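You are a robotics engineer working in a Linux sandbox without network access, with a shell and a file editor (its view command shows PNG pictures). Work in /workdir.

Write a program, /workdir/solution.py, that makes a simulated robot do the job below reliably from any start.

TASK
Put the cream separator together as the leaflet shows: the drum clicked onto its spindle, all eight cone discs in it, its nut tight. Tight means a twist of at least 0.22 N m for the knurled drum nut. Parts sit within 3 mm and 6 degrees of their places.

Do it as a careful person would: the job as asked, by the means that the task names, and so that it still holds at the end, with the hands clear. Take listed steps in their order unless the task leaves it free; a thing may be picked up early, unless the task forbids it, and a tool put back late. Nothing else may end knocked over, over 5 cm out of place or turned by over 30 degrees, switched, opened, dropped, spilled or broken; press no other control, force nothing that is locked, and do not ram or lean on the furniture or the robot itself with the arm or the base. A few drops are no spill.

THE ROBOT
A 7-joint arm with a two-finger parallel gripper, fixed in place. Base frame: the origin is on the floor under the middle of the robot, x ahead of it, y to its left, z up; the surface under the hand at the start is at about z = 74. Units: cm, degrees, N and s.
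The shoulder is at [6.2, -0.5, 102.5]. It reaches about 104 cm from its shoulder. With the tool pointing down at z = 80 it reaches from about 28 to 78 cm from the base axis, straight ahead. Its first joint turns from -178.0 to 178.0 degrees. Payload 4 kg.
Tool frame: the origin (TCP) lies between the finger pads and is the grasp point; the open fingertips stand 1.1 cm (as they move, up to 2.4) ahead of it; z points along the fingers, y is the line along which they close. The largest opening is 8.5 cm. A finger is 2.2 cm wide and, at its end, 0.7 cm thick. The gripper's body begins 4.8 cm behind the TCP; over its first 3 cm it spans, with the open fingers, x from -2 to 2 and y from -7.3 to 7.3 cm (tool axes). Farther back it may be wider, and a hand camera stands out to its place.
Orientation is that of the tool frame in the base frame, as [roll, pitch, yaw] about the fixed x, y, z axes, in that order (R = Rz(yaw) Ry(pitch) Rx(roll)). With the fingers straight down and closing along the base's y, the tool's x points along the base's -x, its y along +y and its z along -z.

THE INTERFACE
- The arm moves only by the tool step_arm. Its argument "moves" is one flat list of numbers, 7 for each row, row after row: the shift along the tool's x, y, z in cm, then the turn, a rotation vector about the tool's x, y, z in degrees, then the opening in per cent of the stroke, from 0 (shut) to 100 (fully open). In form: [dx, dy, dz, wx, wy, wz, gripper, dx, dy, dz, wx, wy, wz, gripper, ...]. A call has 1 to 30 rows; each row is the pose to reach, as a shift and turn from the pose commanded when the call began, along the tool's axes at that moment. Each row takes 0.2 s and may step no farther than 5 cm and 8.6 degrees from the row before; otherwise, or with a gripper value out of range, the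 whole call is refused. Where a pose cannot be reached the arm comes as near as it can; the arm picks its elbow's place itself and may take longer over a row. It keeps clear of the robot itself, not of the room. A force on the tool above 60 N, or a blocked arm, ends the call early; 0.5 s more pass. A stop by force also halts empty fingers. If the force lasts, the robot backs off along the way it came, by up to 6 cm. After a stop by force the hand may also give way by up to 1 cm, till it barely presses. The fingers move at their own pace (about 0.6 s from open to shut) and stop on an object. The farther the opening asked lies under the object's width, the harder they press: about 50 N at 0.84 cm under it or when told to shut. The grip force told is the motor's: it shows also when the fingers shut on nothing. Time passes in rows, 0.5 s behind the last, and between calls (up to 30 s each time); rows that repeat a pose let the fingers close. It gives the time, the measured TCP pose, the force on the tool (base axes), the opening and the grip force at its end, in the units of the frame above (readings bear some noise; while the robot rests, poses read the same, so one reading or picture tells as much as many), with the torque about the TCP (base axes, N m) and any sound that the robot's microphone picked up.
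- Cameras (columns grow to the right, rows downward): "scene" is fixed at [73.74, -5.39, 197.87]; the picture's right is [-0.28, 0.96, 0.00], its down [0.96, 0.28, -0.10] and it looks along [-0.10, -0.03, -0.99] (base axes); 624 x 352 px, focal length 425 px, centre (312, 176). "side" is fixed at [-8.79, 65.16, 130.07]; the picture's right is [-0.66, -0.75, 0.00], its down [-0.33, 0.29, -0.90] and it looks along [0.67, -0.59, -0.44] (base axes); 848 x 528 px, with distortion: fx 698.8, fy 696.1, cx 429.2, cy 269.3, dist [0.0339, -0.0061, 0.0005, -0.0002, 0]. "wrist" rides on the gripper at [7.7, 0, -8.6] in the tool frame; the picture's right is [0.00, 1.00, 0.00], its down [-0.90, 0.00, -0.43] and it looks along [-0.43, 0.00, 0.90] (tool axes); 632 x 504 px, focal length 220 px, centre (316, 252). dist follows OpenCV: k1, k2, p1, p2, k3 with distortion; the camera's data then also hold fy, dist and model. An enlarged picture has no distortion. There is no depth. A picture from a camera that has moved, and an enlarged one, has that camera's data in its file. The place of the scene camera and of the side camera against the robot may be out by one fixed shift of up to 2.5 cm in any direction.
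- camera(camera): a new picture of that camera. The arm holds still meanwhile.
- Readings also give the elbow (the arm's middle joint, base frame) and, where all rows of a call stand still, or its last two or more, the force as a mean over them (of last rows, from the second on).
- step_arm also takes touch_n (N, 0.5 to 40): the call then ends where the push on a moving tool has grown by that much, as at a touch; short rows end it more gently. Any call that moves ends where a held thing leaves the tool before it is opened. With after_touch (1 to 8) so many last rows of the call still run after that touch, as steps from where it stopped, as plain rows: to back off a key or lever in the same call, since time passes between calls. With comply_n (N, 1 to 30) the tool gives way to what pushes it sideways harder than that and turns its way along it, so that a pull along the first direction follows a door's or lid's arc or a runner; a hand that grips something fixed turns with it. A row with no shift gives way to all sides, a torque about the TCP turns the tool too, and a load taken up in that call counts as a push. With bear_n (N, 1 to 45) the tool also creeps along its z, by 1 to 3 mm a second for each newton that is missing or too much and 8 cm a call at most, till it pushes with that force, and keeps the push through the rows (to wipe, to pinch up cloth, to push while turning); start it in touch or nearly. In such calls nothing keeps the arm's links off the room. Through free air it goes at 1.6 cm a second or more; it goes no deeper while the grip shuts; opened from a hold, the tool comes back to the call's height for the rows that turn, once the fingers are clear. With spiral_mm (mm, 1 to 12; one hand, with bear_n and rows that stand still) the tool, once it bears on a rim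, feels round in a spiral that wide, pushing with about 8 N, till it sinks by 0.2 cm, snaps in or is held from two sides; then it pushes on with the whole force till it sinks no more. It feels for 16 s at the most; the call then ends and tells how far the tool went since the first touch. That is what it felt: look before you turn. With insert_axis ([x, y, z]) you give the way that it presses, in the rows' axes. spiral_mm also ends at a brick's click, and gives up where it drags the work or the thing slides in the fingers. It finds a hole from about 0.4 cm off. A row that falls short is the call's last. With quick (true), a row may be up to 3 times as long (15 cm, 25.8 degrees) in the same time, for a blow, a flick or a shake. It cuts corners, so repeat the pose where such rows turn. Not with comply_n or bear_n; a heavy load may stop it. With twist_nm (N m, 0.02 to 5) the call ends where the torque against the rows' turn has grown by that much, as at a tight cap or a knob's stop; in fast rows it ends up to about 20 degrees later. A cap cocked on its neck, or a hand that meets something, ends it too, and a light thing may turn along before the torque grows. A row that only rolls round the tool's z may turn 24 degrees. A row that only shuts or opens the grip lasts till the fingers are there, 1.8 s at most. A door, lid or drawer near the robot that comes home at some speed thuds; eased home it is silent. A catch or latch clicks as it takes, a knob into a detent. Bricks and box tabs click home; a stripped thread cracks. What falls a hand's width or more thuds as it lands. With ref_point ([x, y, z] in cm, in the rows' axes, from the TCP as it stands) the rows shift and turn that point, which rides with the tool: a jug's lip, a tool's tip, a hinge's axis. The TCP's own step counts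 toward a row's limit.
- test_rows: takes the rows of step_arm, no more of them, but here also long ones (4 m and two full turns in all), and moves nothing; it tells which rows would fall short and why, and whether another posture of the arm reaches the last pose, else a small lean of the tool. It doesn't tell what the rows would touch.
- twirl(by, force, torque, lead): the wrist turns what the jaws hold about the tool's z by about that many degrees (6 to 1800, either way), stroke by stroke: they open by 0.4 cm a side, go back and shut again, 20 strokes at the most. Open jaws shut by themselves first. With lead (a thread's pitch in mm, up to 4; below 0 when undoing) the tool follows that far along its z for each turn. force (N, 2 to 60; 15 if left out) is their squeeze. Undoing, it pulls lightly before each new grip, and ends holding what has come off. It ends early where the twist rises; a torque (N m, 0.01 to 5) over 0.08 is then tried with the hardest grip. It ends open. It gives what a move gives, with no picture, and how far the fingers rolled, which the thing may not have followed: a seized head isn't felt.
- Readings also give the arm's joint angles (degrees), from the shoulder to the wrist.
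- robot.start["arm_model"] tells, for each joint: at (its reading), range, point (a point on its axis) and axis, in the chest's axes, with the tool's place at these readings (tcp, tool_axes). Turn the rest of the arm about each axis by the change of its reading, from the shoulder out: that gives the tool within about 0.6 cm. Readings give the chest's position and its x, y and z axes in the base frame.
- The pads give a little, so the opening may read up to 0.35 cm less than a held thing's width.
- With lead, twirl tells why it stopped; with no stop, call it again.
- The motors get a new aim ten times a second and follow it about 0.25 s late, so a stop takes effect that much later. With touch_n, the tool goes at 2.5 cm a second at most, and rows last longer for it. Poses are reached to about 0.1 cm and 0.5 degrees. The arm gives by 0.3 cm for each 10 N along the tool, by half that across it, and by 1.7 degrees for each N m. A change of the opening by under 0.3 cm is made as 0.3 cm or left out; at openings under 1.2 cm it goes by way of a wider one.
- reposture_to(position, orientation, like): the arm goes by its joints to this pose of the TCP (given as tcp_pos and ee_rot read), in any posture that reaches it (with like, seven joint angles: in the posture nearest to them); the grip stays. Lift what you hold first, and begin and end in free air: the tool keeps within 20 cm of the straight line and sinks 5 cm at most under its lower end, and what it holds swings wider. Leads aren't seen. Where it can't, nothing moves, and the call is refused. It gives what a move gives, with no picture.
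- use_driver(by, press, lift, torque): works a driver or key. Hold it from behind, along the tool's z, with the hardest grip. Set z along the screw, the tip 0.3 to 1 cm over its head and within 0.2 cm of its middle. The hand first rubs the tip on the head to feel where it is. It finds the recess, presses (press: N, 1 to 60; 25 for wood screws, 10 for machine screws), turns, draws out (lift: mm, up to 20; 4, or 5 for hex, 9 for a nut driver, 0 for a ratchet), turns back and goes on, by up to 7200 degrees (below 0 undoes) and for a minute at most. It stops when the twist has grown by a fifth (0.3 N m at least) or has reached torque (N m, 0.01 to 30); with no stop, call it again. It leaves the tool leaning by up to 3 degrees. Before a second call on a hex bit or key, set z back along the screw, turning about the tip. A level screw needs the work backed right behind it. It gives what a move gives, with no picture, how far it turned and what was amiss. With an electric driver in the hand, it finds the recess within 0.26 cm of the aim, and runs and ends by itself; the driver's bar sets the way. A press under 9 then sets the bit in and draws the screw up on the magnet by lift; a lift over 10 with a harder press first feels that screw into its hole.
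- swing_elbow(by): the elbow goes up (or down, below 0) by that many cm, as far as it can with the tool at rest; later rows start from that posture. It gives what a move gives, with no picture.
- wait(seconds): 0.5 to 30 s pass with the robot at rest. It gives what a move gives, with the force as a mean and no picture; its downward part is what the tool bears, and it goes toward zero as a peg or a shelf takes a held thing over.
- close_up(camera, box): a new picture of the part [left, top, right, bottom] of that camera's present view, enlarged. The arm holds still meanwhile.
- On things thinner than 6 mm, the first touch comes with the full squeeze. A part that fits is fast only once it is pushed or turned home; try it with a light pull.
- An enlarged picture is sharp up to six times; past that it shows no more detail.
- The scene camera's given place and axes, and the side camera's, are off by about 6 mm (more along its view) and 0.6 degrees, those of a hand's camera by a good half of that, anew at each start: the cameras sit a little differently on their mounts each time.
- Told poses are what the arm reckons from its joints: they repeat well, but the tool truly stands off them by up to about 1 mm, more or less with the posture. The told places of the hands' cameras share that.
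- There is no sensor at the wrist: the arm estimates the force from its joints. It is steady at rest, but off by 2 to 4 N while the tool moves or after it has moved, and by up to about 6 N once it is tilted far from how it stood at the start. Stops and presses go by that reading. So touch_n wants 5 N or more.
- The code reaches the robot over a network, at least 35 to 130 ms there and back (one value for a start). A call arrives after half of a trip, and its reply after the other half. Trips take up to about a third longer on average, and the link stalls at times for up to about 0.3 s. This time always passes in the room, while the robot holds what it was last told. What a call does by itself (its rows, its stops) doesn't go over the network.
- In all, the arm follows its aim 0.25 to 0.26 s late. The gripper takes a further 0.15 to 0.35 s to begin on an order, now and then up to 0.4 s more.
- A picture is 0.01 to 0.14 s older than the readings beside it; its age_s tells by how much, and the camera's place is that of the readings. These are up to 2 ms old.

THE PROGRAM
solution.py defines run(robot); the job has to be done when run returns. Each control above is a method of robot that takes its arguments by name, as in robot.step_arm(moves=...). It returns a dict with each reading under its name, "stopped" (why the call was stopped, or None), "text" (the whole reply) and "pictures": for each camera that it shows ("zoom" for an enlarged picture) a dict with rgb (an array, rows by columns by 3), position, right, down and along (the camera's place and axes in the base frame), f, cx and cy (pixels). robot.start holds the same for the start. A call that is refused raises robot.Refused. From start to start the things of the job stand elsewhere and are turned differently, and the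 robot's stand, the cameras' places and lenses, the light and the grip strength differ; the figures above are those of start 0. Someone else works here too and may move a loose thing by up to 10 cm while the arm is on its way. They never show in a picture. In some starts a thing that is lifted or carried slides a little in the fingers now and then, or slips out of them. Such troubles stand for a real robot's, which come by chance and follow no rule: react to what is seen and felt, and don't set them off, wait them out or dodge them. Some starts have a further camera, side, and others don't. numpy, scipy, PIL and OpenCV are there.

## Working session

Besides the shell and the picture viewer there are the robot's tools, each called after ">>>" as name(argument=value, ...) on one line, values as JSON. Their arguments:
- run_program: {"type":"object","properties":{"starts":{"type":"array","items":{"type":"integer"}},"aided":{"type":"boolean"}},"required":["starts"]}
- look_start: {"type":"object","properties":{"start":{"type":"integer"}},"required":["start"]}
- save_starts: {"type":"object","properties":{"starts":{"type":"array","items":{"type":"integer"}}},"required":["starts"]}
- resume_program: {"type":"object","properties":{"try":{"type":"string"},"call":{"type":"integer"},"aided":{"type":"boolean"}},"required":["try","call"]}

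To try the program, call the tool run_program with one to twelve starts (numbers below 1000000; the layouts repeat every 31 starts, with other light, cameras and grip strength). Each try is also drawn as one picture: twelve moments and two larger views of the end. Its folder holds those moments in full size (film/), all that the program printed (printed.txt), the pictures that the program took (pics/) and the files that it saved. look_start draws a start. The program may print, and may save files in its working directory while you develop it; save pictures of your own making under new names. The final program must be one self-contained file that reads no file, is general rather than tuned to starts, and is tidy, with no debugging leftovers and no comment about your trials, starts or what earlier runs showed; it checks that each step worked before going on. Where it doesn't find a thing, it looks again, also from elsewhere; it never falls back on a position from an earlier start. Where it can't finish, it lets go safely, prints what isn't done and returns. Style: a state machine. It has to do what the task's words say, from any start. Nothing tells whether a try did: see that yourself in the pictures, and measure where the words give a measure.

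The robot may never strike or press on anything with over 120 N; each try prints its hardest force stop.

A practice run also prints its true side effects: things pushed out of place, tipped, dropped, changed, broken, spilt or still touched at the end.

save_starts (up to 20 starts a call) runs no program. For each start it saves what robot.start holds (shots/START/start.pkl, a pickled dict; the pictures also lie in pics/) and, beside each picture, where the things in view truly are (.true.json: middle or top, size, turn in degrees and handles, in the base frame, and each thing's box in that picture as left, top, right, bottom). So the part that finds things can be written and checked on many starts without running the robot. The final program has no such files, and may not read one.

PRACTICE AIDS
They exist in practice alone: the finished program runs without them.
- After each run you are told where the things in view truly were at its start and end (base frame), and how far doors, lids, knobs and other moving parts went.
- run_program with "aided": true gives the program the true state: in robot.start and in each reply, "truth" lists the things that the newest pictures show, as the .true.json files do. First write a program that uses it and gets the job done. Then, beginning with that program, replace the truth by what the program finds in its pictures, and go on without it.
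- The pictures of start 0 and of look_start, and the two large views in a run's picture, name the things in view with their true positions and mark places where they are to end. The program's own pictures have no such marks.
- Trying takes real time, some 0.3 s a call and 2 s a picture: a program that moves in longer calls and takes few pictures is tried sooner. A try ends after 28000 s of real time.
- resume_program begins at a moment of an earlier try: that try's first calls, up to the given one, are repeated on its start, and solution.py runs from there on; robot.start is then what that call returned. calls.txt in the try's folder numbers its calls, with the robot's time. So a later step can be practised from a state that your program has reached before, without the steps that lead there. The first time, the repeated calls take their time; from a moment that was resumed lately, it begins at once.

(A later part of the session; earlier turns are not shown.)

```bash
cd /workdir; cat src/p6_job.py
```

```text
# ---------------------------------------------------------------- the job

@dataclass
class Step:
    """A part and its place: the height of its foot over the housing's, and its heading from the label."""
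    shape: Shape
    height: float
    heading: float = 0.0
    drops: tuple = (0.0, 0.0)   # how far it may slide down the drum's tube by itself, at least and at most
    entry: float = 0.8          # how far over its place the close fit begins
    proud: float = 0.0          # how far over its place it comes to rest until it is fastened


DISC_PITCH = 0.6
STEPS = [
    Step(DRUM, 6.3, entry=1.5, proud=0.6), Step(RING, 8.55, drops=(0.55, 2.6)),
    *(Step(DISC, 9.15 + k * DISC_PITCH, drops=(0.2, 4.6), entry=7.15 - k * DISC_PITCH) for k in range(8)),
    Step(NECKED, 9.15 + 8 * DISC_PITCH, drops=(0.0, 0.8), entry=2.35),
    Step(HOOD, 9.1, entry=1.3), Step(NUT, 17.9, proud=0.8),
    Step(MILK, 9.5, heading=-60), Step(CREAM, 17.1, heading=60), Step(CHAMBER, 19.9), Step(FLOAT, 20.2),
    Step(TANK, 22.9), Step(PLUG, 23.2, entry=1.5, proud=1.4)]
SEARCH_ORDER = [TANK, MILK, CREAM, CHAMBER, NECKED, RING, FLOAT, PLUG, HOOD, NUT, DISC, DRUM]
NUT_TORQUE, NUT_PITCH = 0.35, 1.75
SURE = 0.55                     # the support from which a fit is believed
SEARCH_REACH = 7.0
TRIES = 6                       # setbacks that one step may have
MOVES = 16                      # and moves that it may take


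class State(Enum):
    SURVEY = auto()
    CHOOSE = auto()
    SEARCH = auto()
    PLAN = auto()
    APPROACH = auto()
    GRASP = auto()
    CARRY = auto()
    SET = auto()
    FASTEN = auto()
    RELEASE = auto()
    CHECK = auto()
    JUDGE = auto()
    RECOVER = auto()
    FINISH = auto()


class Job:
    """The state machine. Each state is a method that returns the next state."""

    def __init__(self, robot):
        self.arm = Arm(robot)
        self.scene = Scene()
        self.planner = Planner(self.scene)
        self.steps = list(STEPS)
        self.part = None            # the body that is being worked on
        self.pick = self.place = None
        self.final = False          # whether this move ends in the part's place
        self.held = None            # the part, in the tool's frame
        self.lost_at = None         # where it left the hand by mishap
        self.aside = np.zeros(3)    # the shift with which the last disc slid onto the tube
        self.fastened = False       # whether the part of the present step has been pressed home or tightened
        self.setbacks = 0           # in the present step
        self.moves = 0              # likewise

    def run(self):
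        state = State.SURVEY
        while state is not State.FINISH:
            try:
                state = getattr(self, state.name.lower())()
            except Exception as setback:
                print(f'{state.name.lower()}: {setback}')
                if state in (State.APPROACH, State.GRASP):
                    self.planner.failed.append(self.pick.tool)
                self.setbacks += 1
                state = State.FINISH if self.setbacks > TRIES + 2 else State.RECOVER
        self.finish()

    # ------------------------------------------------------------ states

    def survey(self):
        """Looks over the whole table, each time from other places, and finds the parts that are still to go in."""
        arm, scene = self.arm, self.scene
        arm.rise(self.safe_height())
        arm.opening = 0.0
        ahead, height, count = ((45, 44, 5), (48, 41, 5), (43, 43, 6))[self.setbacks % 3]
        views = [Pose(about_z(180) @ DOWN @ about_y(13), np.array([ahead, y, TABLE + height]))
                 for y in np.linspace(-42, 42, count)]
        arm.repost(views[0])
        pictures = []
        for view in views:
            arm.go(view, step=4.5)
            pictures.append(arm.picture())
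        scene.loose = []
        if not scene.board:
            scene.lay_out(pictures)
            self.calibrate()
        scene.lay_out(pictures)
        for shape in SEARCH_ORDER:
            scene.find_standing(shape, self.missing(shape))
        if not scene.board:
            scene.find_fixtures()
            self.setbacks = 0
        scene.find_fallen([shape for shape in SEARCH_ORDER for _ in range(self.missing(shape))])
        return State.CHOOSE

    def choose(self):
        """Takes a part for the next step, and looks closely at it unless it stands as usual."""
        if not self.steps:
            return State.FINISH
        shape = self.steps[0].shape
        if self.missing(shape):
            return State.SEARCH
        self.part = part = self.candidates()[0]
        astray = shape in ON_BOARD and not self.scene.is_racked(shape, part.middle)
        if (self.setbacks or shape.nose or astray or part.pose.tilt > 20) and not self.inspect(part):
            self.scene.loose.remove(part)
            return State.CHOOSE
        return State.PLAN

    def search(self):
        """Looks for a part that the survey did not show: in its place, where it fell and where something unknown lies."""
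        scene, shape, goal = self.scene, self.steps[0].shape, self.goal()
        places = [np.array([*blob.mean(0), TABLE]) for blob in scene.strays()[:3]]
        if self.lost_at is not None:
            below = np.array([*self.lost_at[:2], TABLE])
            places = [goal.p, below, *places, *(below + circle(1.6 * SEARCH_REACH, 0, np.arange(0, 360, 60)))]
        for place in places:
            pictures = self.views(place + circle(SEARCH_REACH + shape.radius, shape.height / 2 + 1, np.arange(0, 360, 20)))
            found = pictures and scene.find_near(shape, place, SEARCH_REACH, pictures)
            if found and self.inspect(found.body):
                self.part = found.body
                if self.misfit(self.part, goal) < 1:
                    return State.JUDGE
                scene.loose.append(self.part)
                return State.PLAN
        raise Setback(f'the {shape.name} was not found')

    def plan(self):
        """Plans the next move: of a part to its place if that can be done in one, else one that prepares for it."""
        self.moves += 1
        for part in [self.part] + [body for body in self.candidates() if body is not self.part]:
            move = self.final_move(part)
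            self.final = move is not None
            move = move or self.preparing_move(part)
            if not move:
                part, move = self.planner.clearing(part, lambda body: self.final_move(body) or self.preparing_move(body))
            if move and self.moves <= MOVES:
                self.part, (self.pick, self.place) = part, move
                return State.APPROACH
        raise Setback(f'no hold was found for the {self.part.shape.name}')

    def approach(self):
        """Comes down over the part, looking from three heights."""
        arm, part, pick = self.arm, self.part, self.pick
        arm.opening = pick.hold.grip.open
        over = pick.tool.shifted(pick.rise * pick.way)
        high = (within_reach(over.raised(max(0, TABLE + level - over.p[2]))) for level in (18, 15, 12))
        self.travel(next((tool for tool in high if posture(tool) is not None), over))
        self.check_surroundings()
        arm.go(over, touch_n=12)
        pictures = [arm.picture_of(part, 2.5)]
        self.locate(part, pictures, 1.5)
        arm.go(self.grasp_pose().shifted(2.5 * pick.way), touch_n=12)
        pictures.append(arm.picture_of(part))
        self.locate(part, pictures, 0.3)
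        if fit(part, pictures[1:], (0.05, 0.05, 0.05, 0.5, 0.5), self.scene.bodies(but=part), reach=0.1).support < 0.42:
            raise Setback(f'the {part.shape.name} has moved')
        return State.GRASP

    def grasp(self):
        arm, part, grip = self.arm, self.part, self.pick.hold.grip
        tool = self.grasp_pose()
        arm.go(tool.shifted(2.2 * self.pick.way))
        arm.go(tool, step=0.4, touch_n=9)
        arm.settle(tool)
        arm.set_opening(grip.width - grip.squeeze)
        self.check_grip()
        self.held = Body(part.shape, arm.pose.inverse() * part.pose)
        self.scene.loose.remove(part)
        if self.final and self.awaits_fastening(part):
            return State.FASTEN
        arm.go(tool.raised(self.pick.rise), step=1.2)
        self.measure_held()
        return State.CARRY

    def carry(self):
        self.travel(self.set_pose().raised(self.place.rise))
        return State.SET

    def set(self):
        """Lowers the part onto its place. Where it catches, it is lifted, measured anew and tried a little aside."""
        arm, place = self.arm, self.place
        step = self.steps[0] if self.final else Step(self.part.shape, 0.0)
        for aside in [self.aside, *circle(0.11, 0, [180, 0]), np.zeros(3), *circle(0.12, 0, [120, 240, 60, 300])]:
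            self.measure_held()
            tool = self.set_pose().shifted(aside)
            arm.settle(tool.raised(min(place.rise - 0.7, arm.pose.p[2] - tool.p[2])))
            self.lower(tool, place.drop, step.entry)
            self.check_grip()
            if arm.pose.p[2] - tool.p[2] < place.drop + step.proud + (0.35 if self.final else 0.8):
                self.aside = aside * (step.shape is DISC)
                return State.FASTEN if step.proud else State.RELEASE
            arm.go(arm.aim.raised(1.2), step=0.6)
        raise Setback(f'the {self.part.shape.name} catches on its way down')

    def fasten(self):
        """Tightens the nut, or presses the drum or the plug home."""
        shape = self.part.shape
        self.fastened = self.tighten() if shape is NUT else self.press()
        if not self.fastened:
            self.let_go()
            raise Setback(f'the {shape.name} did not get fast')
        return State.RELEASE

    def release(self):
        self.let_go()
        return State.CHECK

    def check(self):
        """Sees whether the part is where it was to go."""
        part, goal = self.part, self.place.rest
        part.pose = goal
        if part.shape.nose or not self.is_seen(part, [self.arm.picture_of(part)], 0.5) or self.misfit(part, goal) > 0.8:
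            part.pose = goal
            if not self.inspect(part):
                raise Setback(f'the {part.shape.name} is not where it was put')
        if self.final:
            return State.JUDGE
        self.scene.loose.append(part)
        return State.PLAN if part.shape is self.steps[0].shape else State.CHOOSE

    def judge(self):
        """Ends the step if its part sits right; if not, the part is taken up again."""
        part, goal = self.part, self.goal()
        if self.misfit(part, goal) < 1 and (self.fastened or not self.steps[0].proud):
            self.scene.stack.append(Body(part.shape, goal))
            self.steps.pop(0)
            self.setbacks, self.moves, self.lost_at, self.fastened, self.planner.failed = 0, 0, None, False, []
            return State.CHOOSE
        print(f'check: the {part.shape.name} does not sit right')
        self.setbacks, self.fastened = self.setbacks + 1, False
        self.scene.loose.append(part)
        return State.FINISH if self.setbacks > TRIES else State.PLAN

    def recover(self):
        """Frees the hand and takes it up, for a new start from the survey."""
        arm = self.arm
        if self.held:
            if self.is_gripped():
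                self.put_down()
            self.lost_at = (arm.pose * self.held.pose).p
        self.held = None
        if self.pick:
            arm.set_opening(max(arm.width, self.pick.hold.grip.open))
        arm.rise(self.safe_height())
        return State.FINISH if self.setbacks > TRIES else State.SURVEY

    def finish(self):
        """Takes the hand clear and tells what is left."""
        with suppress(Setback):
            self.arm.rise(self.arm.pose.p[2] + 6)
        if self.steps:
            print('not done:', ', '.join(dict.fromkeys(step.shape.name for step in self.steps)))

    # ------------------------------------------------------------ looking

    def missing(self, shape):
        return sum(step.shape is shape for step in self.steps) - sum(body.shape is shape for body in self.scene.loose)

    def candidates(self):
        """The loose parts that the next step can use: those off their racks first, then the nearest."""
        scene = self.scene
        return sorted((body for body in scene.loose if body.shape is self.steps[0].shape), key=lambda body: (
            scene.is_racked(body.shape, body.middle), np.linalg.norm(body.middle - scene.stack[0].middle)))

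    def calibrate(self):
        """Finds the housing, and from several views of it the camera's true place on the hand."""
        arm, scene = self.arm, self.scene
        found = scene.plan.standing(HOUSING, TABLE)
        if not found:
            raise Setback('the housing was not found')
        housing, pictures = found[0][0], []
        scene.stack = [housing]
        for view in ((28, 88, 10, -36), (26, 60, 30, 0), (36, 0, 12, 0), (26, -40, -12, 0), (24, -88, 12, 0)):
            self.travel(arm.viewpoint(housing.pose.p + 8 * UP, *view))
            pictures.append(arm.picture_of(housing))
        found = fit_with_mount(housing, pictures)
        if found.support < 0.75:
            raise Setback('the views of the housing do not agree')
        rim = colours_at(found.body.pose.to_world(circle(6.6, HOUSING.height, np.arange(0, 360, 10))), pictures, [])
        arm.mount.gains *= IVORY / np.exp(tint(np.median(rim, axis=0)))
        housing, score = headed(found.body, pictures)
        if score < 0.25:
            raise Setback('the label of the housing was not made out')
        scene.stack = [housing]

    def check_surroundings(self):
        """Makes sure that the things near the part are still where they were."""
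        picture = self.arm.picture()
        for body in self.scene.loose:
            others = self.scene.bodies(but=body)
            near = np.linalg.norm(body.middle - self.part.middle) < body.shape.radius + 14
            if near and in_view(picture, body, others) > 0.7:
                score = best_shift(body, [picture], level_shifts(1.0, 0.15), others)[1]
                if score < 0.25 and not self.setbacks:
                    raise Setback(f'the {body.shape.name} is not where it was')

    def views(self, points, but=None):
        """Pictures of some points from the two sides from which the least of them is hidden."""
        arm, middle, options = self.arm, points.mean(0), []
        for view in ((-20, 12, -18), (20, 12, 18), (0, -8, 0), (0, 32, 0)):
            tools = (arm.viewpoint(middle, points[:, 2].max() - middle[2] + far, *view) for far in range(24, 45, 4))
            for tool in tools:
                if posture(tool) is not None and hand_room([tool], arm.width, self.scene.things()) > 2:
                    seen = in_sight(points, (tool * arm.mount.pose).p, self.scene.bodies(but)).mean()
                    options.append((min(seen, 0.8), tool))
                    break
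        pictures = []
        for _, tool in sorted(options, key=lambda option: -option[0])[:2]:
            self.travel(tool)
            pictures.append(arm.picture(points + 3.0 * unit(points - middle)))
        return pictures

    def inspect(self, body):
        """Takes a closer look at a part, which may lie otherwise than was thought. Tells whether it is there."""
        pictures = self.views(body.pose.to_world(body.shape.skin), but=body)
        if not pictures:
            return False
        found = self.refit(body, pictures, 1.5)
        if found.support < 0.85:
            other = self.scene.find_near(body.shape, body.middle, 3.0, pictures, but=body)
            if other and other.quality > found.quality + 0.03:
                body.pose = other.body.pose
        if not self.is_seen(body, pictures, 1.5) or self.scene.is_known(body, body):
            return False
        if body.shape.nose:
            body.pose = headed(body, pictures, self.scene.bodies(but=body))[0].pose
        return True

    def refit(self, body, pictures, reach):
        """The best fit of a resting body within reach of its pose."""
        others, first = self.scene.bodies(but=body), Body(body.shape, squared(body))
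        yaws = (0, -3, 3, -6, 6, -10, 10) if 20 < body.pose.tilt < 160 and reach > 1 else (0,)
        trials = [(Body(body.shape, upright(0, 0, 0, yaw).about(body.middle) * first.pose), level_shifts(reach, 0.1)) for yaw in yaws]
        return best_fits([first, *likeliest(trials, pictures, others, 0.08, 3)], pictures, resting_slack(first), others)[0]

    def is_seen(self, body, pictures, reach):
        """Whether the pictures show a body near its pose, which is then corrected."""
        found = self.refit(body, pictures, reach)
        if found.support < SURE or not shows_its_colour(found.body, pictures, self.scene.bodies(but=body)):
            return False
        body.pose = self.scene.grounded(found.body)
        return True

    def locate(self, body, pictures, reach):
        if not self.is_seen(body, pictures, reach):
            raise Setback(f'the {body.shape.name} is not where it should be')

    @staticmethod
    def misfit(body, goal):
        """How far a body is off its goal; 1 is the most that will do."""
        off = goal.to_local(body.pose.p)
        heading = abs(bearing(body.pose.R[:, 0] @ goal.R)) if body.shape.nose else 0.0
        return max(np.hypot(*off[:2]) / 0.3, abs(off[2]) / 0.35, angle_between(body.pose.axis, goal.axis) / 5, heading / 4)

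    def awaits_fastening(self, body):
        """Whether a body stands on its place and only needs to be pressed home or tightened."""
        goal, proud = self.goal(), self.steps[0].proud
        return proud and self.misfit(body, goal.raised(np.clip(body.pose.p[2] - goal.p[2], 0, proud))) < 1

    def is_gripped(self):
        return abs(self.arm.width - self.pick.hold.grip.width + 0.1) < min(0.45, self.pick.hold.grip.width / 2)

    def check_grip(self):
        if not self.is_gripped():
            raise Setback(f'the {self.part.shape.name} is not in the fingers')

    def is_home(self):
        self.measure_held()
        return (self.arm.pose * self.held.pose).p[2] < self.place.part.p[2] + 0.2

    def measure_held(self):
        """Finds out how the part sits in the fingers, in which it may have slid or swung."""
        self.arm.rest()
        self.check_grip()
        hand, hold = self.arm.pose, self.pick.hold
        body = Body(self.held.shape, hand * self.held.pose)
        pictures = [self.arm.picture_of(body)]
        slides = level_shifts(0.9, 0.1) @ hand.R.T[[0, 2, 1]]
        swings = [hand * Pose(turn([x, y, 0]), np.zeros(3)).about(hold.on_pad) * self.held.pose
                  for x in ((-6, -3, 0, 3, 6) if hold.grip.radius else (0,)) for y in range(-20, 21, 4)]
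        guesses = likeliest([(Body(body.shape, pose), slides) for pose in swings], pictures, (), 0.07, 5)
        found, other = (best_fits(bodies, pictures, (0.3, 0.3, 0.3, 3, 3), reach=0.25)[0] for bodies in ([body], guesses))
        found = other if other.quality > found.quality + 0.04 else found
        if found.support < (SURE if abs(hold.lean) < 45 else 0.35):
            raise Setback(f'the {body.shape.name} does not sit right in the fingers')
        self.held = Body(body.shape, hand.inverse() * found.body.pose)

    # ------------------------------------------------------------ moving

    def goal(self):
        step = self.steps[0]
        return self.scene.stack[0].pose.raised(step.height).spun(step.heading)

    def safe_height(self):
        """A height at which the hand is clear of everything, even if the present part is on the stack."""
        return max([body.top + self.steps[0].shape.height + 6 for body in self.scene.stack] + [TABLE + 30])

    def final_move(self, body):
        """The stations for taking a part straight to its place, or None."""
        if body.shape is DRUM and body.pose.tilt > 20:
            return None
        goal = self.goal()
        rise = max(other.top for other in self.scene.stack) - goal.p[2] + 1.5
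        return next(self.planner.moves(body, [goal], rise, self.steps[0].drops, 0 if body.shape is NUT else 48), None)

    def preparing_move(self, body):
        """The stations for a move after which a part is easier to take to its place, or None."""
        def stopover(moved):
            return self.planner.stopover(moved, self.final_move)

        def onward(moved):
            return self.final_move(moved) or stopover(moved)

        return stopover(body) or (self.planner.turnabout(body, onward) if body.pose.tilt > 20 else None)

    def grasp_pose(self):
        """The planned hold, on the part as it was last seen."""
        planned, seen = self.pick.part, self.part.pose
        moved = Pose(swing(planned.axis, seen.axis) @ planned.R, seen.p)
        tool = moved * self.pick.hold.tool
        return Pose(self.pick.tool.R, tool.p) if planned.gap(moved)[1] < 3 else tool

    def set_pose(self):
        """The tool pose that puts the part, as it sits in the fingers, where it is to go."""
        goal, held, planned = self.place.part, self.held.pose, self.place.tool.R
        R = goal.R @ held.R.T if self.held.shape.nose else swing(planned @ held.axis, goal.axis) @ planned
        return Pose(R, goal.p - R @ held.p)

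    def lower(self, tool, end, entry):
        """Goes down to a height over a pose, slowly at the height entry and at the end, unless it touches before."""
        height, way = self.arm.pose.p[2] - tool.p[2], []
        while height > end:
            height -= 0.1 if abs(height - entry - 0.15) < 0.65 else 0.15 if height < end + 0.7 else 0.4
            way.append(tool.raised(max(height, end - 0.05)))
        self.arm.follow(way, touch_n=6.5)

    def tighten(self):
        """Turns the nut down. Tells whether the twist rose to the full torque."""
        for _ in range(5):
            stopped = self.arm.call('twirl', by=1800, force=20, torque=NUT_TORQUE, lead=NUT_PITCH)['stopped']
            if stopped:
                return 'torque' in stopped
        return False

    def press(self):
        """Presses the held part down. Tells whether it went home, which the drum does with a click."""
        arm = self.arm
        for force in (25, 45, 45, 45, 45):
            arm.follow([arm.aim] * 5, bear_n=force, insert_axis=(-UP @ arm.aim.R).tolist())
            if arm.reply.get('heard') if self.part.shape is DRUM else self.is_home():
                return True
        return self.is_home()

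    def let_go(self):
        arm, place = self.arm, self.place
        arm.set_opening(place.hold.grip.open)
        self.held, self.lost_at = None, place.rest.p
        arm.go(arm.aim.shifted(max(place.tool.p[2] + place.rise - arm.aim.p[2], 4.0) * place.way), step=1.5)

    def put_down(self):
        """Lowers what the hand holds until it touches, on a free spot of the table if the hand gets to one."""
        arm, shape = self.arm, self.held.shape
        body = Body(shape, arm.pose * self.held.pose)
        hang = arm.pose.p[2] - body.pose.to_world(shape.skin)[:, 2].min()
        for spot in self.planner.free_spots(body, shape.radius + 5.0):
            with suppress(Setback):
                self.travel(within_reach(arm.pose.shifted([*(spot - body.middle[:2]), TABLE + hang + 4.0 - arm.pose.p[2]])))
                break
        self.lower(arm.pose.raised(TABLE + hang - arm.pose.p[2]), -0.5, 0.8)

    def travel(self, goal):
        arm = self.arm
        arm.go(*self.planner.route(arm.pose, arm.joints, goal, max(arm.opening, arm.width), self.held))


def run(robot):
    Job(robot).run()
```

```bash
cd /workdir; cat src/z_debug.py; cat build.sh sab.sh show.py rl.py scn.py t23.py t12.py
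```

```text
# ================================================================ development only
import pickle as _pk, time as _tm, builtins as _bi
from PIL import Image as _Im
np.set_printoptions(precision=2, suppress=True, linewidth=200)
_log = open('log.txt', 'w', buffering=1)
_n = {'pic': 0, 'call': 2, 'job': None}
def L(*a): _bi.print(*a, file=_log)
def print(*a): L('PRINT', *a); _bi.print(*a)
_call = Arm.call
def call(self, control, **a):
    want = None
    if control == 'step_arm':
        m = a['moves'][-7:]; want = self.aim * Pose(turn(m[3:6]), np.array(m[:3]))
    r = _call(self, control, **a); _n['call'] += 1
    if control == 'twirl' or (r['stopped'] and 'changed by as much' not in r['stopped']): L('STOP', r['stopped'], r['wrist_torque'])
    opts = {k: v for k, v in a.items() if k not in ('moves', 'position', 'orientation', 'like')}
    extra = [l for l in r['text'].split('\n') if not l.startswith(('time', 'tcp_pos', 'ee_rot', 'contact_f', 'wrist_t', 'width', 'grasp_f', 'joint', 'elbow', 'chest'))]
    L('  c%d t%.0f %s%s %s p%s%s F%s w%.2f/%.0f q%s %s' % (_n['call'], r['time'], control[:5], len(a.get('moves', [])) // 7 or '', opts or '', self.pose.p - 74 * UP,
      '' if want is None else ' e%s %.1f' % (self.pose.p - want.p, want.gap(self.pose)[1]), np.round(r['contact_force']).astype(int), r['width'], r['grasp_force'], np.round(self.joints).astype(int), ' | '.join(extra)[:400]))
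    return r
Arm.call = call
_rest = Arm.rest
def rest(self): _rest(self); _n['call'] += 1
Arm.rest = rest
_pic = Arm.picture
def picture(self, points=None):
    p = _pic(self, points); _n['pic'] += 1; _n['call'] += 1; p.n = _n['pic']
    _Im.fromarray(p.rgb).save('i%03d.jpg' % p.n, quality=95)
    c = p.hand * p.mount.told
    _pk.dump(dict(position=c.p, right=c.R[:, 0], down=c.R[:, 1], along=c.R[:, 2], f=p.f, cx=p.centre[0] + .5, cy=p.centre[1] + .5, width=self.width, err=(p.mount.error.R, p.mount.error.p), told=(p.mount.told.R, p.mount.told.p), gains=p.mount.gains), open('i%03d.pkl' % p.n, 'wb'))
    return p
Arm.picture = picture
_fit = fit
_fits = []
_quiet = [0]
def _note(f, body, pictures, others, tag='fit'):
    j = _n['job']; b = f.body
    rel = b.pose.p - j.scene.stack[0].pose.p if j.scene.stack else b.pose.p
    L('  %s %s i%s sup %.2f q%.2f n%d p%s rel%s moved%s tilt %.1f' % (tag, b.shape.name, [p.n for p in pictures], f.support, f.quality, f.count, b.pose.p - 74 * UP, rel, b.pose.p - body.pose.p, b.pose.tilt))
    _fits.append((b.shape.name, [p.n for p in pictures], b.pose.R, b.pose.p, f.support, [(o.shape.name, o.pose.R, o.pose.p) for o in others]))
    _pk.dump(_fits, open('fits.pkl', 'wb'))
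def fit(body, pictures, slack, others=(), reach=0.4, **k):
    f = _fit(body, pictures, slack, others, reach, **k)
    if not _quiet[0] and (len(pictures) < 4 or k.get('free_mount') or f.support > .4): _note(f, body, pictures, others)
    return f
_bf = best_fits
def best_fits(guesses, pictures, slack, others=(), reach=0.3):
    import sys
    _quiet[0] += 1; r = _bf(guesses, pictures, slack, others, reach); _quiet[0] -= 1
    who = sys._getframe(1).f_code.co_name
    if who == 'refit': _note(r[0], guesses[0], pictures, others)
    elif who == '<genexpr>': _n.setdefault('mh', []).append((r[0], guesses[0], pictures))
    return r
_mh = Job.measure_held
def measure_held(self):
    _n['mh'] = []
    try: _mh(self)
    finally:
        if len(_n['mh']) == 2:
            (a, g, ps), (b, _, _) = _n['mh']; _note(b if b.quality > a.quality + 0.04 else a, g, ps, ())
            if b.quality > a.quality + 0.04: L('  SLID q %.2f -> %.2f' % (a.quality, b.quality), self.arm.pose.R.T @ (b.body.middle - g.middle))
Job.measure_held = measure_held
_fn = Scene.find_near
def find_near(self, shape, point, reach, pictures, but=None):
    t = _tm.process_time(); r = _fn(self, shape, point, reach, pictures, but)
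    if r: _note(r, Body(shape, upright(*point)), pictures, self.bodies(but), 'fit near %.0fs' % (_tm.process_time() - t))
    else: L('  nothing near', point)
    return r
Scene.find_near = find_near
_bs = best_shift
def best_shift(body, pictures, shifts, others=(), **k):
    import sys
    r = _bs(body, pictures, shifts, others, **k)
    if sys._getframe(1).f_code.co_name == 'check_surroundings': L('  near %s i%d %.2f' % (body.shape.name, pictures[0].n, r[1]))
    return r
_cm = shows_its_colour
def shows_its_colour(*a):
    r = _cm(*a)
    if not r: L('  wrong colour', a[0].shape.name)
    return r
_hd = headed
def headed(body, pictures, *a, **k):
    r = _hd(body, pictures, *a, **k); L('  headed %s %.1f score %.2f' % (body.shape.name, bearing(r[0].pose.R[:, 0]), r[1]))
    return r
def _wrap_state(name):
    f = getattr(Job, name)
    def g(self):
        _n['job'] = self; t = _tm.process_time()
        L('%s %s (c%d)' % (name.upper(), self.steps[0].shape.name if self.steps else '', _n['call']))
        if name in ('choose', 'plan') and self.steps and (name == 'plan' or _n.get('fresh')):
            sc = self.scene; enc = lambda t: ('block', t.pose.R, t.pose.p, t.size) if isinstance(t, Block) else (t.shape.name, t.pose.R, t.pose.p)
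            _pk.dump(dict(stack=[enc(t) for t in sc.stack], loose=[enc(t) for t in sc.loose], fixtures=[enc(t) for t in sc.fixtures], top=np.packbits(sc.top), shape=sc.top.shape, racks=[(s.name, p) for s, p in sc.racks]), open('scene_c%03d.pkl' % _n['call'], 'wb'))
        _n['fresh'] = name == 'survey'
        try: r = f(self)
        except Setback: raise
        except Exception:
            import traceback; L('BUG', traceback.format_exc()); _bi.print('BUG'); raise
        if name == 'plan': L('  plan final=%s %s | %s side %s drop %s rise %.1f cost %.1f %.1f cpu %.1f' % (self.final, '%s side %d lean %d r%.0f h%.1f tilt %.0f>%.0f' % (self.part.shape.name, self.pick.hold.side, self.pick.hold.lean, self.pick.hold.grip.radius, self.pick.hold.grip.height, self.pick.part.tilt, self.place.part.tilt), self.place.part.p, self.place.hold.side, self.place.drop, self.place.rise, self.pick.cost, self.place.cost, _tm.process_time() - t))
        if name == 'survey': L('  mount', self.arm.mount.error.p, turn_vector(self.arm.mount.error.R), 'housing', self.scene.stack[0].pose.p, 'label %.0f' % bearing(self.scene.stack[0].pose.R[:, 0]), [(b.shape.name, np.round(b.pose.p[:2]).tolist(), round(b.pose.tilt)) for b in self.scene.loose])
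        if name == 'set' and self.aside.any(): L('  ASIDE', self.aside)
        if name in ('grasp', 'set') and self.held: L('  held', self.held.pose.p - self.pick.hold.tool.inverse().p, '%.1f' % angle_between(self.held.pose.axis, self.pick.hold.tool.inverse().axis))
        return r
    setattr(Job, name, g)
for _s in State:
    if hasattr(Job, _s.name.lower()): _wrap_state(_s.name.lower())

# ---- practice only: lets parts fall on purpose, to test the recovery
import os as _os
SAB = None
#SABHOOK
if SAB:
    _rng = np.random.default_rng(int(_tm.time() * 1000) % 2 ** 31)
    _dropped = {}
    _init = Job.__init__
    def init(self, robot):
        _init(self, robot)
        if SAB['group'] == 'A':
            nd = SAB.get('discs', 2)
            mine = STEPS[:2 + nd] + [replace(STEPS[10], height=9.15 + nd * DISC_PITCH, drops=(0.2, 4.6), entry=7.15 - nd * DISC_PITCH)] + STEPS[11:13]
            rest = STEPS[2 + nd:10] + STEPS[13:]
        elif SAB['group'] == 'B': mine, rest = [replace(s) for s in STEPS[13:]], STEPS[:13]
        else: mine, rest = list(STEPS), []
        self.steps, self.rest_steps = mine, rest
    Job.__init__ = init
    Job.missing = lambda self, shape: sum(s.shape is shape for s in self.steps + self.rest_steps) - sum(b.shape is shape for b in self.scene.loose)
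    _carry = Job.carry
    def carry(self):
        step = self.steps[0]
        if not self.final or id(step) in _dropped or (SAB.get('parts') and step.shape.name not in SAB['parts']): return _carry(self)
        _dropped[id(step)] = 1
        arm = self.arm; L('CARRY %s (c%d)' % (step.shape.name, _n['call']))
        way = subdivided([arm.aim, *self.planner.route(arm.pose, arm.joints, self.set_pose().raised(self.place.rise), max(arm.opening, arm.width), self.held)], 3.0, 6.0)
        k = int(_rng.uniform(*SAB.get('span', (0, 0.9))) * len(way)); way = way[:k + 3]
        shut, wide = arm.opening, min(FULL_OPENING, self.pick.hold.grip.width + 0.9)
        if len(way) > 30: arm.follow(way[:len(way) - 30]); k -= len(way) - 30; way = way[-30:]
        rows = [[*arm.aim.to_local(p.p), *turn_vector(arm.aim.R.T @ p.R), 100 * (shut if i < k - 1 else wide) / FULL_OPENING] for i, p in enumerate(way)]
        arm.call('step_arm', moves=[float(v) for r in rows for v in r]); arm.opening = wide; arm.set_opening(wide)
        L('DROP %s at %s' % (step.shape.name, (way[min(k + 1, len(way) - 1)] * self.held.pose).p - 74 * UP))
        arm.set_opening(shut)
        raise Setback('dropped on purpose')
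    Job.carry = carry
    _fin = Job.finish
    def finish(self):
        if self.steps and self.steps[0].shape is not DRUM and self.scene.board:
            step = self.steps.pop(0); L('FAILED', step.shape.name); _bi.print('FAILED', step.shape.name)
            self.arm.picture()
            self.setbacks, self.moves, self.lost_at, self.held, self.fastened = 0, 0, None, None, False
            self.rest_steps.append(step)
            fall = {MILK: 7.6, CREAM: 2.8, CHAMBER: 3.0, DISC: DISC_PITCH}.get(step.shape, 0)
            self.steps = [replace(s, height=s.height - fall * (step.shape is not DISC or s.shape in (DISC, NECKED))) for s in self.steps
                          if (step.shape, s.shape) not in ((CHAMBER, FLOAT), (TANK, PLUG), (HOOD, NUT))]
            return self.run() if self.steps else None
        return _fin(self)
    Job.finish = finish
#!/bin/bash
# ./build.sh [final]
cd /workdir
if [ "$1" = final ]; then cat src/p[1-9]*.py > solution.py; else cat src/p[1-9]*.py src/z_debug.py > solution.py; fi
python3 -m py_compile solution.py && wc -l solution.py
#!/bin/bash
# ./sab.sh "dict(group='A')"
cd /workdir; ./build.sh >/dev/null; sed -i "s/^#SABHOOK/SAB = $1/" solution.py; python3 -m py_compile solution.py && grep -n "^SAB =" solution.py
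"""show.py RUN n1 n2 a:b ... : the program's pictures with the fits drawn in"""
from rl import *
import sys
R=Run(sys.argv[1]); ims=[];L=[]
ns=[a for a in sys.argv[2:] if not a.startswith('-')]
for n in [n for a in ns for n in (range(int(a.split(':')[0]),int(a.split(':')[1])+1) if ':' in a else [int(a)])]:
    try: p=R.pic(n)
    except FileNotFoundError: continue
    f=R.fit(n)
    if f and '-raw' not in sys.argv: ims.append(overlay(S,p,[f[0]],f[1])); L.append('%d %s %.2f'%(n,f[0].shape.name,f[2]))
    else: ims.append(p.rgb); L.append(n)
cols=min(len(ims),4 if len(ims)>6 or len(ims)==4 else 3)
mont(ims,'v/a.png',cols,1 if len(ims)<3 else .8 if cols==3 else .65,L)
from dev import *
S=load('123456')
np.set_printoptions(precision=2,suppress=True,linewidth=200)
shapes={v.name:v for v in vars(S).values() if isinstance(v,S.Shape)}
class Run:
    def __init__(s,name):
        s.d=glob.glob('/workdir/runs/'+name)[0]; s.i=int(s.d.split('start')[1].split('_')[0])
        s.fits=pickle.load(open(s.d+'/fits.pkl','rb'))
        last=sorted(glob.glob(s.d+'/i*.pkl'))[-1]; p=pickle.load(open(last,'rb'))
        s.m=S.Mount(start(s.i),start(s.i)['pictures']['wrist']); s.m.error=S.Pose(*p['err'])
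        if 'told' in p: s.m.told=S.Pose(*p['told'])
        if 'gains' in p: s.m.gains=p['gains']
    def pic(s,n):
        p=pickle.load(open(f'{s.d}/i{n:03d}.pkl','rb')); p['rgb']=np.array(Image.open(f'{s.d}/i{n:03d}.jpg'))
        return S.Picture(p,s.m,p['width'])
    def fit(s,n):
        f=[f for f in s.fits if n in f[1]]
        if not f: return None
        f=f[-1]; return S.Body(shapes[f[0]],S.Pose(f[2],f[3])),[S.Body(shapes[o[0]],S.Pose(o[1],o[2])) for o in f[5] if o[0] in shapes],f[4]
"""scene cache: dump(scene)->dict, job(S,dict)->Job"""
from rl import *
def enc(t):
    return ('block',t.pose.R,t.pose.p,t.size) if type(t).__name__=='Block' else (t.shape.name,t.pose.R,t.pose.p)
def dump(sc,steps=None):
    return dict(stack=[enc(t) for t in sc.stack],loose=[enc(t) for t in sc.loose],fixtures=[enc(t) for t in sc.fixtures],top=np.packbits(sc.top),shape=sc.top.shape,racks=[(s.name,p) for s,p in sc.racks])
def dec(e):
    return S.Block(S.Pose(e[1],e[2]),e[3]) if e[0]=='block' else S.Body(shapes[e[0]],S.Pose(e[1],e[2]))
class Rb:
    def wait(s,**k): return s.start
    def camera(s,**k): return s.start
def job(d):
    if isinstance(d,(int,str)): d=pickle.load(open(f'/workdir/scenes/{d}.pkl' if str(d).isdigit() else glob.glob('/workdir/runs/'+d)[0],'rb'))
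    rb=Rb(); rb.start=start(0); J=S.Job(rb); sc=J.scene
    sc.stack,sc.loose,sc.fixtures=([dec(e) for e in d[k]] for k in ('stack','loose','fixtures')); sc.board=sc.fixtures[0]
    sc.racks=[(shapes[n],p) for n,p in d['racks']]
    sc.plan=S.Plan([],(20,-84),(104,84)); sc.top=np.unpackbits(d['top'])[:np.prod(d['shape'])].reshape(d['shape']).astype(bool)
    J.steps=J.steps[len(sc.stack)-1:]; J.inspect=lambda b:None
    return J
if __name__=='__main__':
    import sys
    for name in sys.argv[1:]:
        sc=S.Scene()
        if name.isdigit():
            i=int(name); ps=ovs(S,i); sc.lay_out(ps); H=sc.plan.standing(S.HOUSING,74)[0][0]; H=S.fit(H,ps,(1,1,.1,.01,.01),reach=.8,free_mount=True).body; H.pose=S.upright(*H.pose.p,180); sc.stack=[H]
        else:
            R=Run(name); i=R.i%31; ps=[R.pic(n) for n in range(1,5)]; H=R.fit(5)[0]; H.pose=S.upright(*H.pose.p,180); sc.stack=[H]
        sc.lay_out(ps)
        for sh in S.SEARCH_ORDER: sc.find_standing(sh,8 if sh is S.DISC else 1)
        sc.find_fixtures(); miss=[sh for sh in S.SEARCH_ORDER if sum(b.shape is sh for b in sc.loose)<(8 if sh is S.DISC else 1)]
        sc.find_fallen(list(miss)); print(i,len(sc.loose),flush=True)
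        pickle.dump(dump(sc),open(f'scenes/{i}.pkl','wb'))
from t22 import *
import collections
def why(J,body,grip,lean,rise=6.0):
    P=J.planner; things=J.scene.things(but=body); pose=S.squared(body,0); out=[]
    for side in range(0,360,15):
        hold=S.Hold(grip,side,lean); tool=pose*hold.tool
        if abs(tool.R[2,1])>.7 or tool.axis[2]>.05: continue
        ps=[S.posture(tool),S.posture(tool.raised(rise))]
        if any(p is None for p in ps): out.append((side,'reach')); continue
        fa=S.room(S.forearm(ps[0]),7,things)
        out.append((side,'fa%.1f'%fa,'hand %.2f %.2f'%tuple(S.hand_room([tool],o,things) for o in (grip.open,grip.width)),'own %.2f'%S.hand_room([tool.raised(h) for h in np.linspace(0,rise,7)],grip.open,[S.Body(body.shape,pose)])))
    return out
if __name__=='__main__':
    J=job('022_start10/scene_c383*'); J.steps=[S.STEPS[-1]]; b=J.candidates()[0]
    for g in S.PLUG.grips[1:]:
        for l in (84,-84,76,92): print(g.height,l,S.Hold(g,0,l).suits(S.PLUG),why(J,b,g,l))
    J=job('022_start11/scene_c079*'); J.steps=[S.STEPS[13]]; b=J.candidates()[0]; g=S.MILK.grips[1]
    for l in g.leans: print(l,S.Hold(g,0,l).suits(S.MILK),len(J.planner.stations(b,g,l,6,J.scene.things(but=b))),len(J.planner.stations(b,g,-l,6,J.scene.things(but=b))))
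"""t12.py case... : search replay"""
from scn import *
import sys,os
CASES=dict(
 bowl=('021_start3','0',[28,29],'DRUM',(53.4,12.1,80),7),
 flank=('021_start4','299',[87,88],'DISC',(39,22,76),5),
 nut=('021_start4','666',[213,214,215],'NUT',(46.6,2,75),9),
)
exec(open('cases.py').read()) if os.path.exists('cases.py') else None

_b=S.best_fits
def bf(g,*a,**k):
    r=_b(g,*a,**k); best=r[0].body
    rank=[i for i,x in enumerate(g) if np.linalg.norm(x.middle-best.middle)<1.2 and S.angle_between(x.pose.axis,best.pose.axis)%(180 if not x.shape.reversible else 165)<20]
    print(' rank',rank,[(f.body.middle.round(1).tolist(),round(f.body.pose.tilt),round(float(f.support),2),round(float(f.quality),2)) for f in r[:4]]); return r
S.best_fits=bf
ims=[]
for c in sys.argv[1:] or CASES:
    run,scn_,pics,sh,pt,reach=CASES[c]
    R=Run(run); J=job(run+'/scene_c%s*'%scn_); ps=[R.pic(n) for n in pics]; sh=getattr(S,sh); pt=np.array(pt,float)
    for b in [b for b in J.scene.loose if b.shape is sh and not J.scene.is_racked(sh,b.middle) or b.shape is sh and sh is not S.DISC]: J.scene.loose.remove(b)
    t=time.time(); f=J.scene.find_near(sh,pt,float(reach),ps)
    if not f: print(c,None); continue
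    print(c,f.body.middle,'tilt %.0f sup %.2f q %.2f n%d %.0fs'%(f.body.pose.tilt,f.support,f.quality,f.count,time.time()-t),flush=True)
    ims+=[overlay(S,p,[f.body],J.scene.bodies()) for p in ps[:2]]
mont(ims,'v/a.png',4,.62)
```

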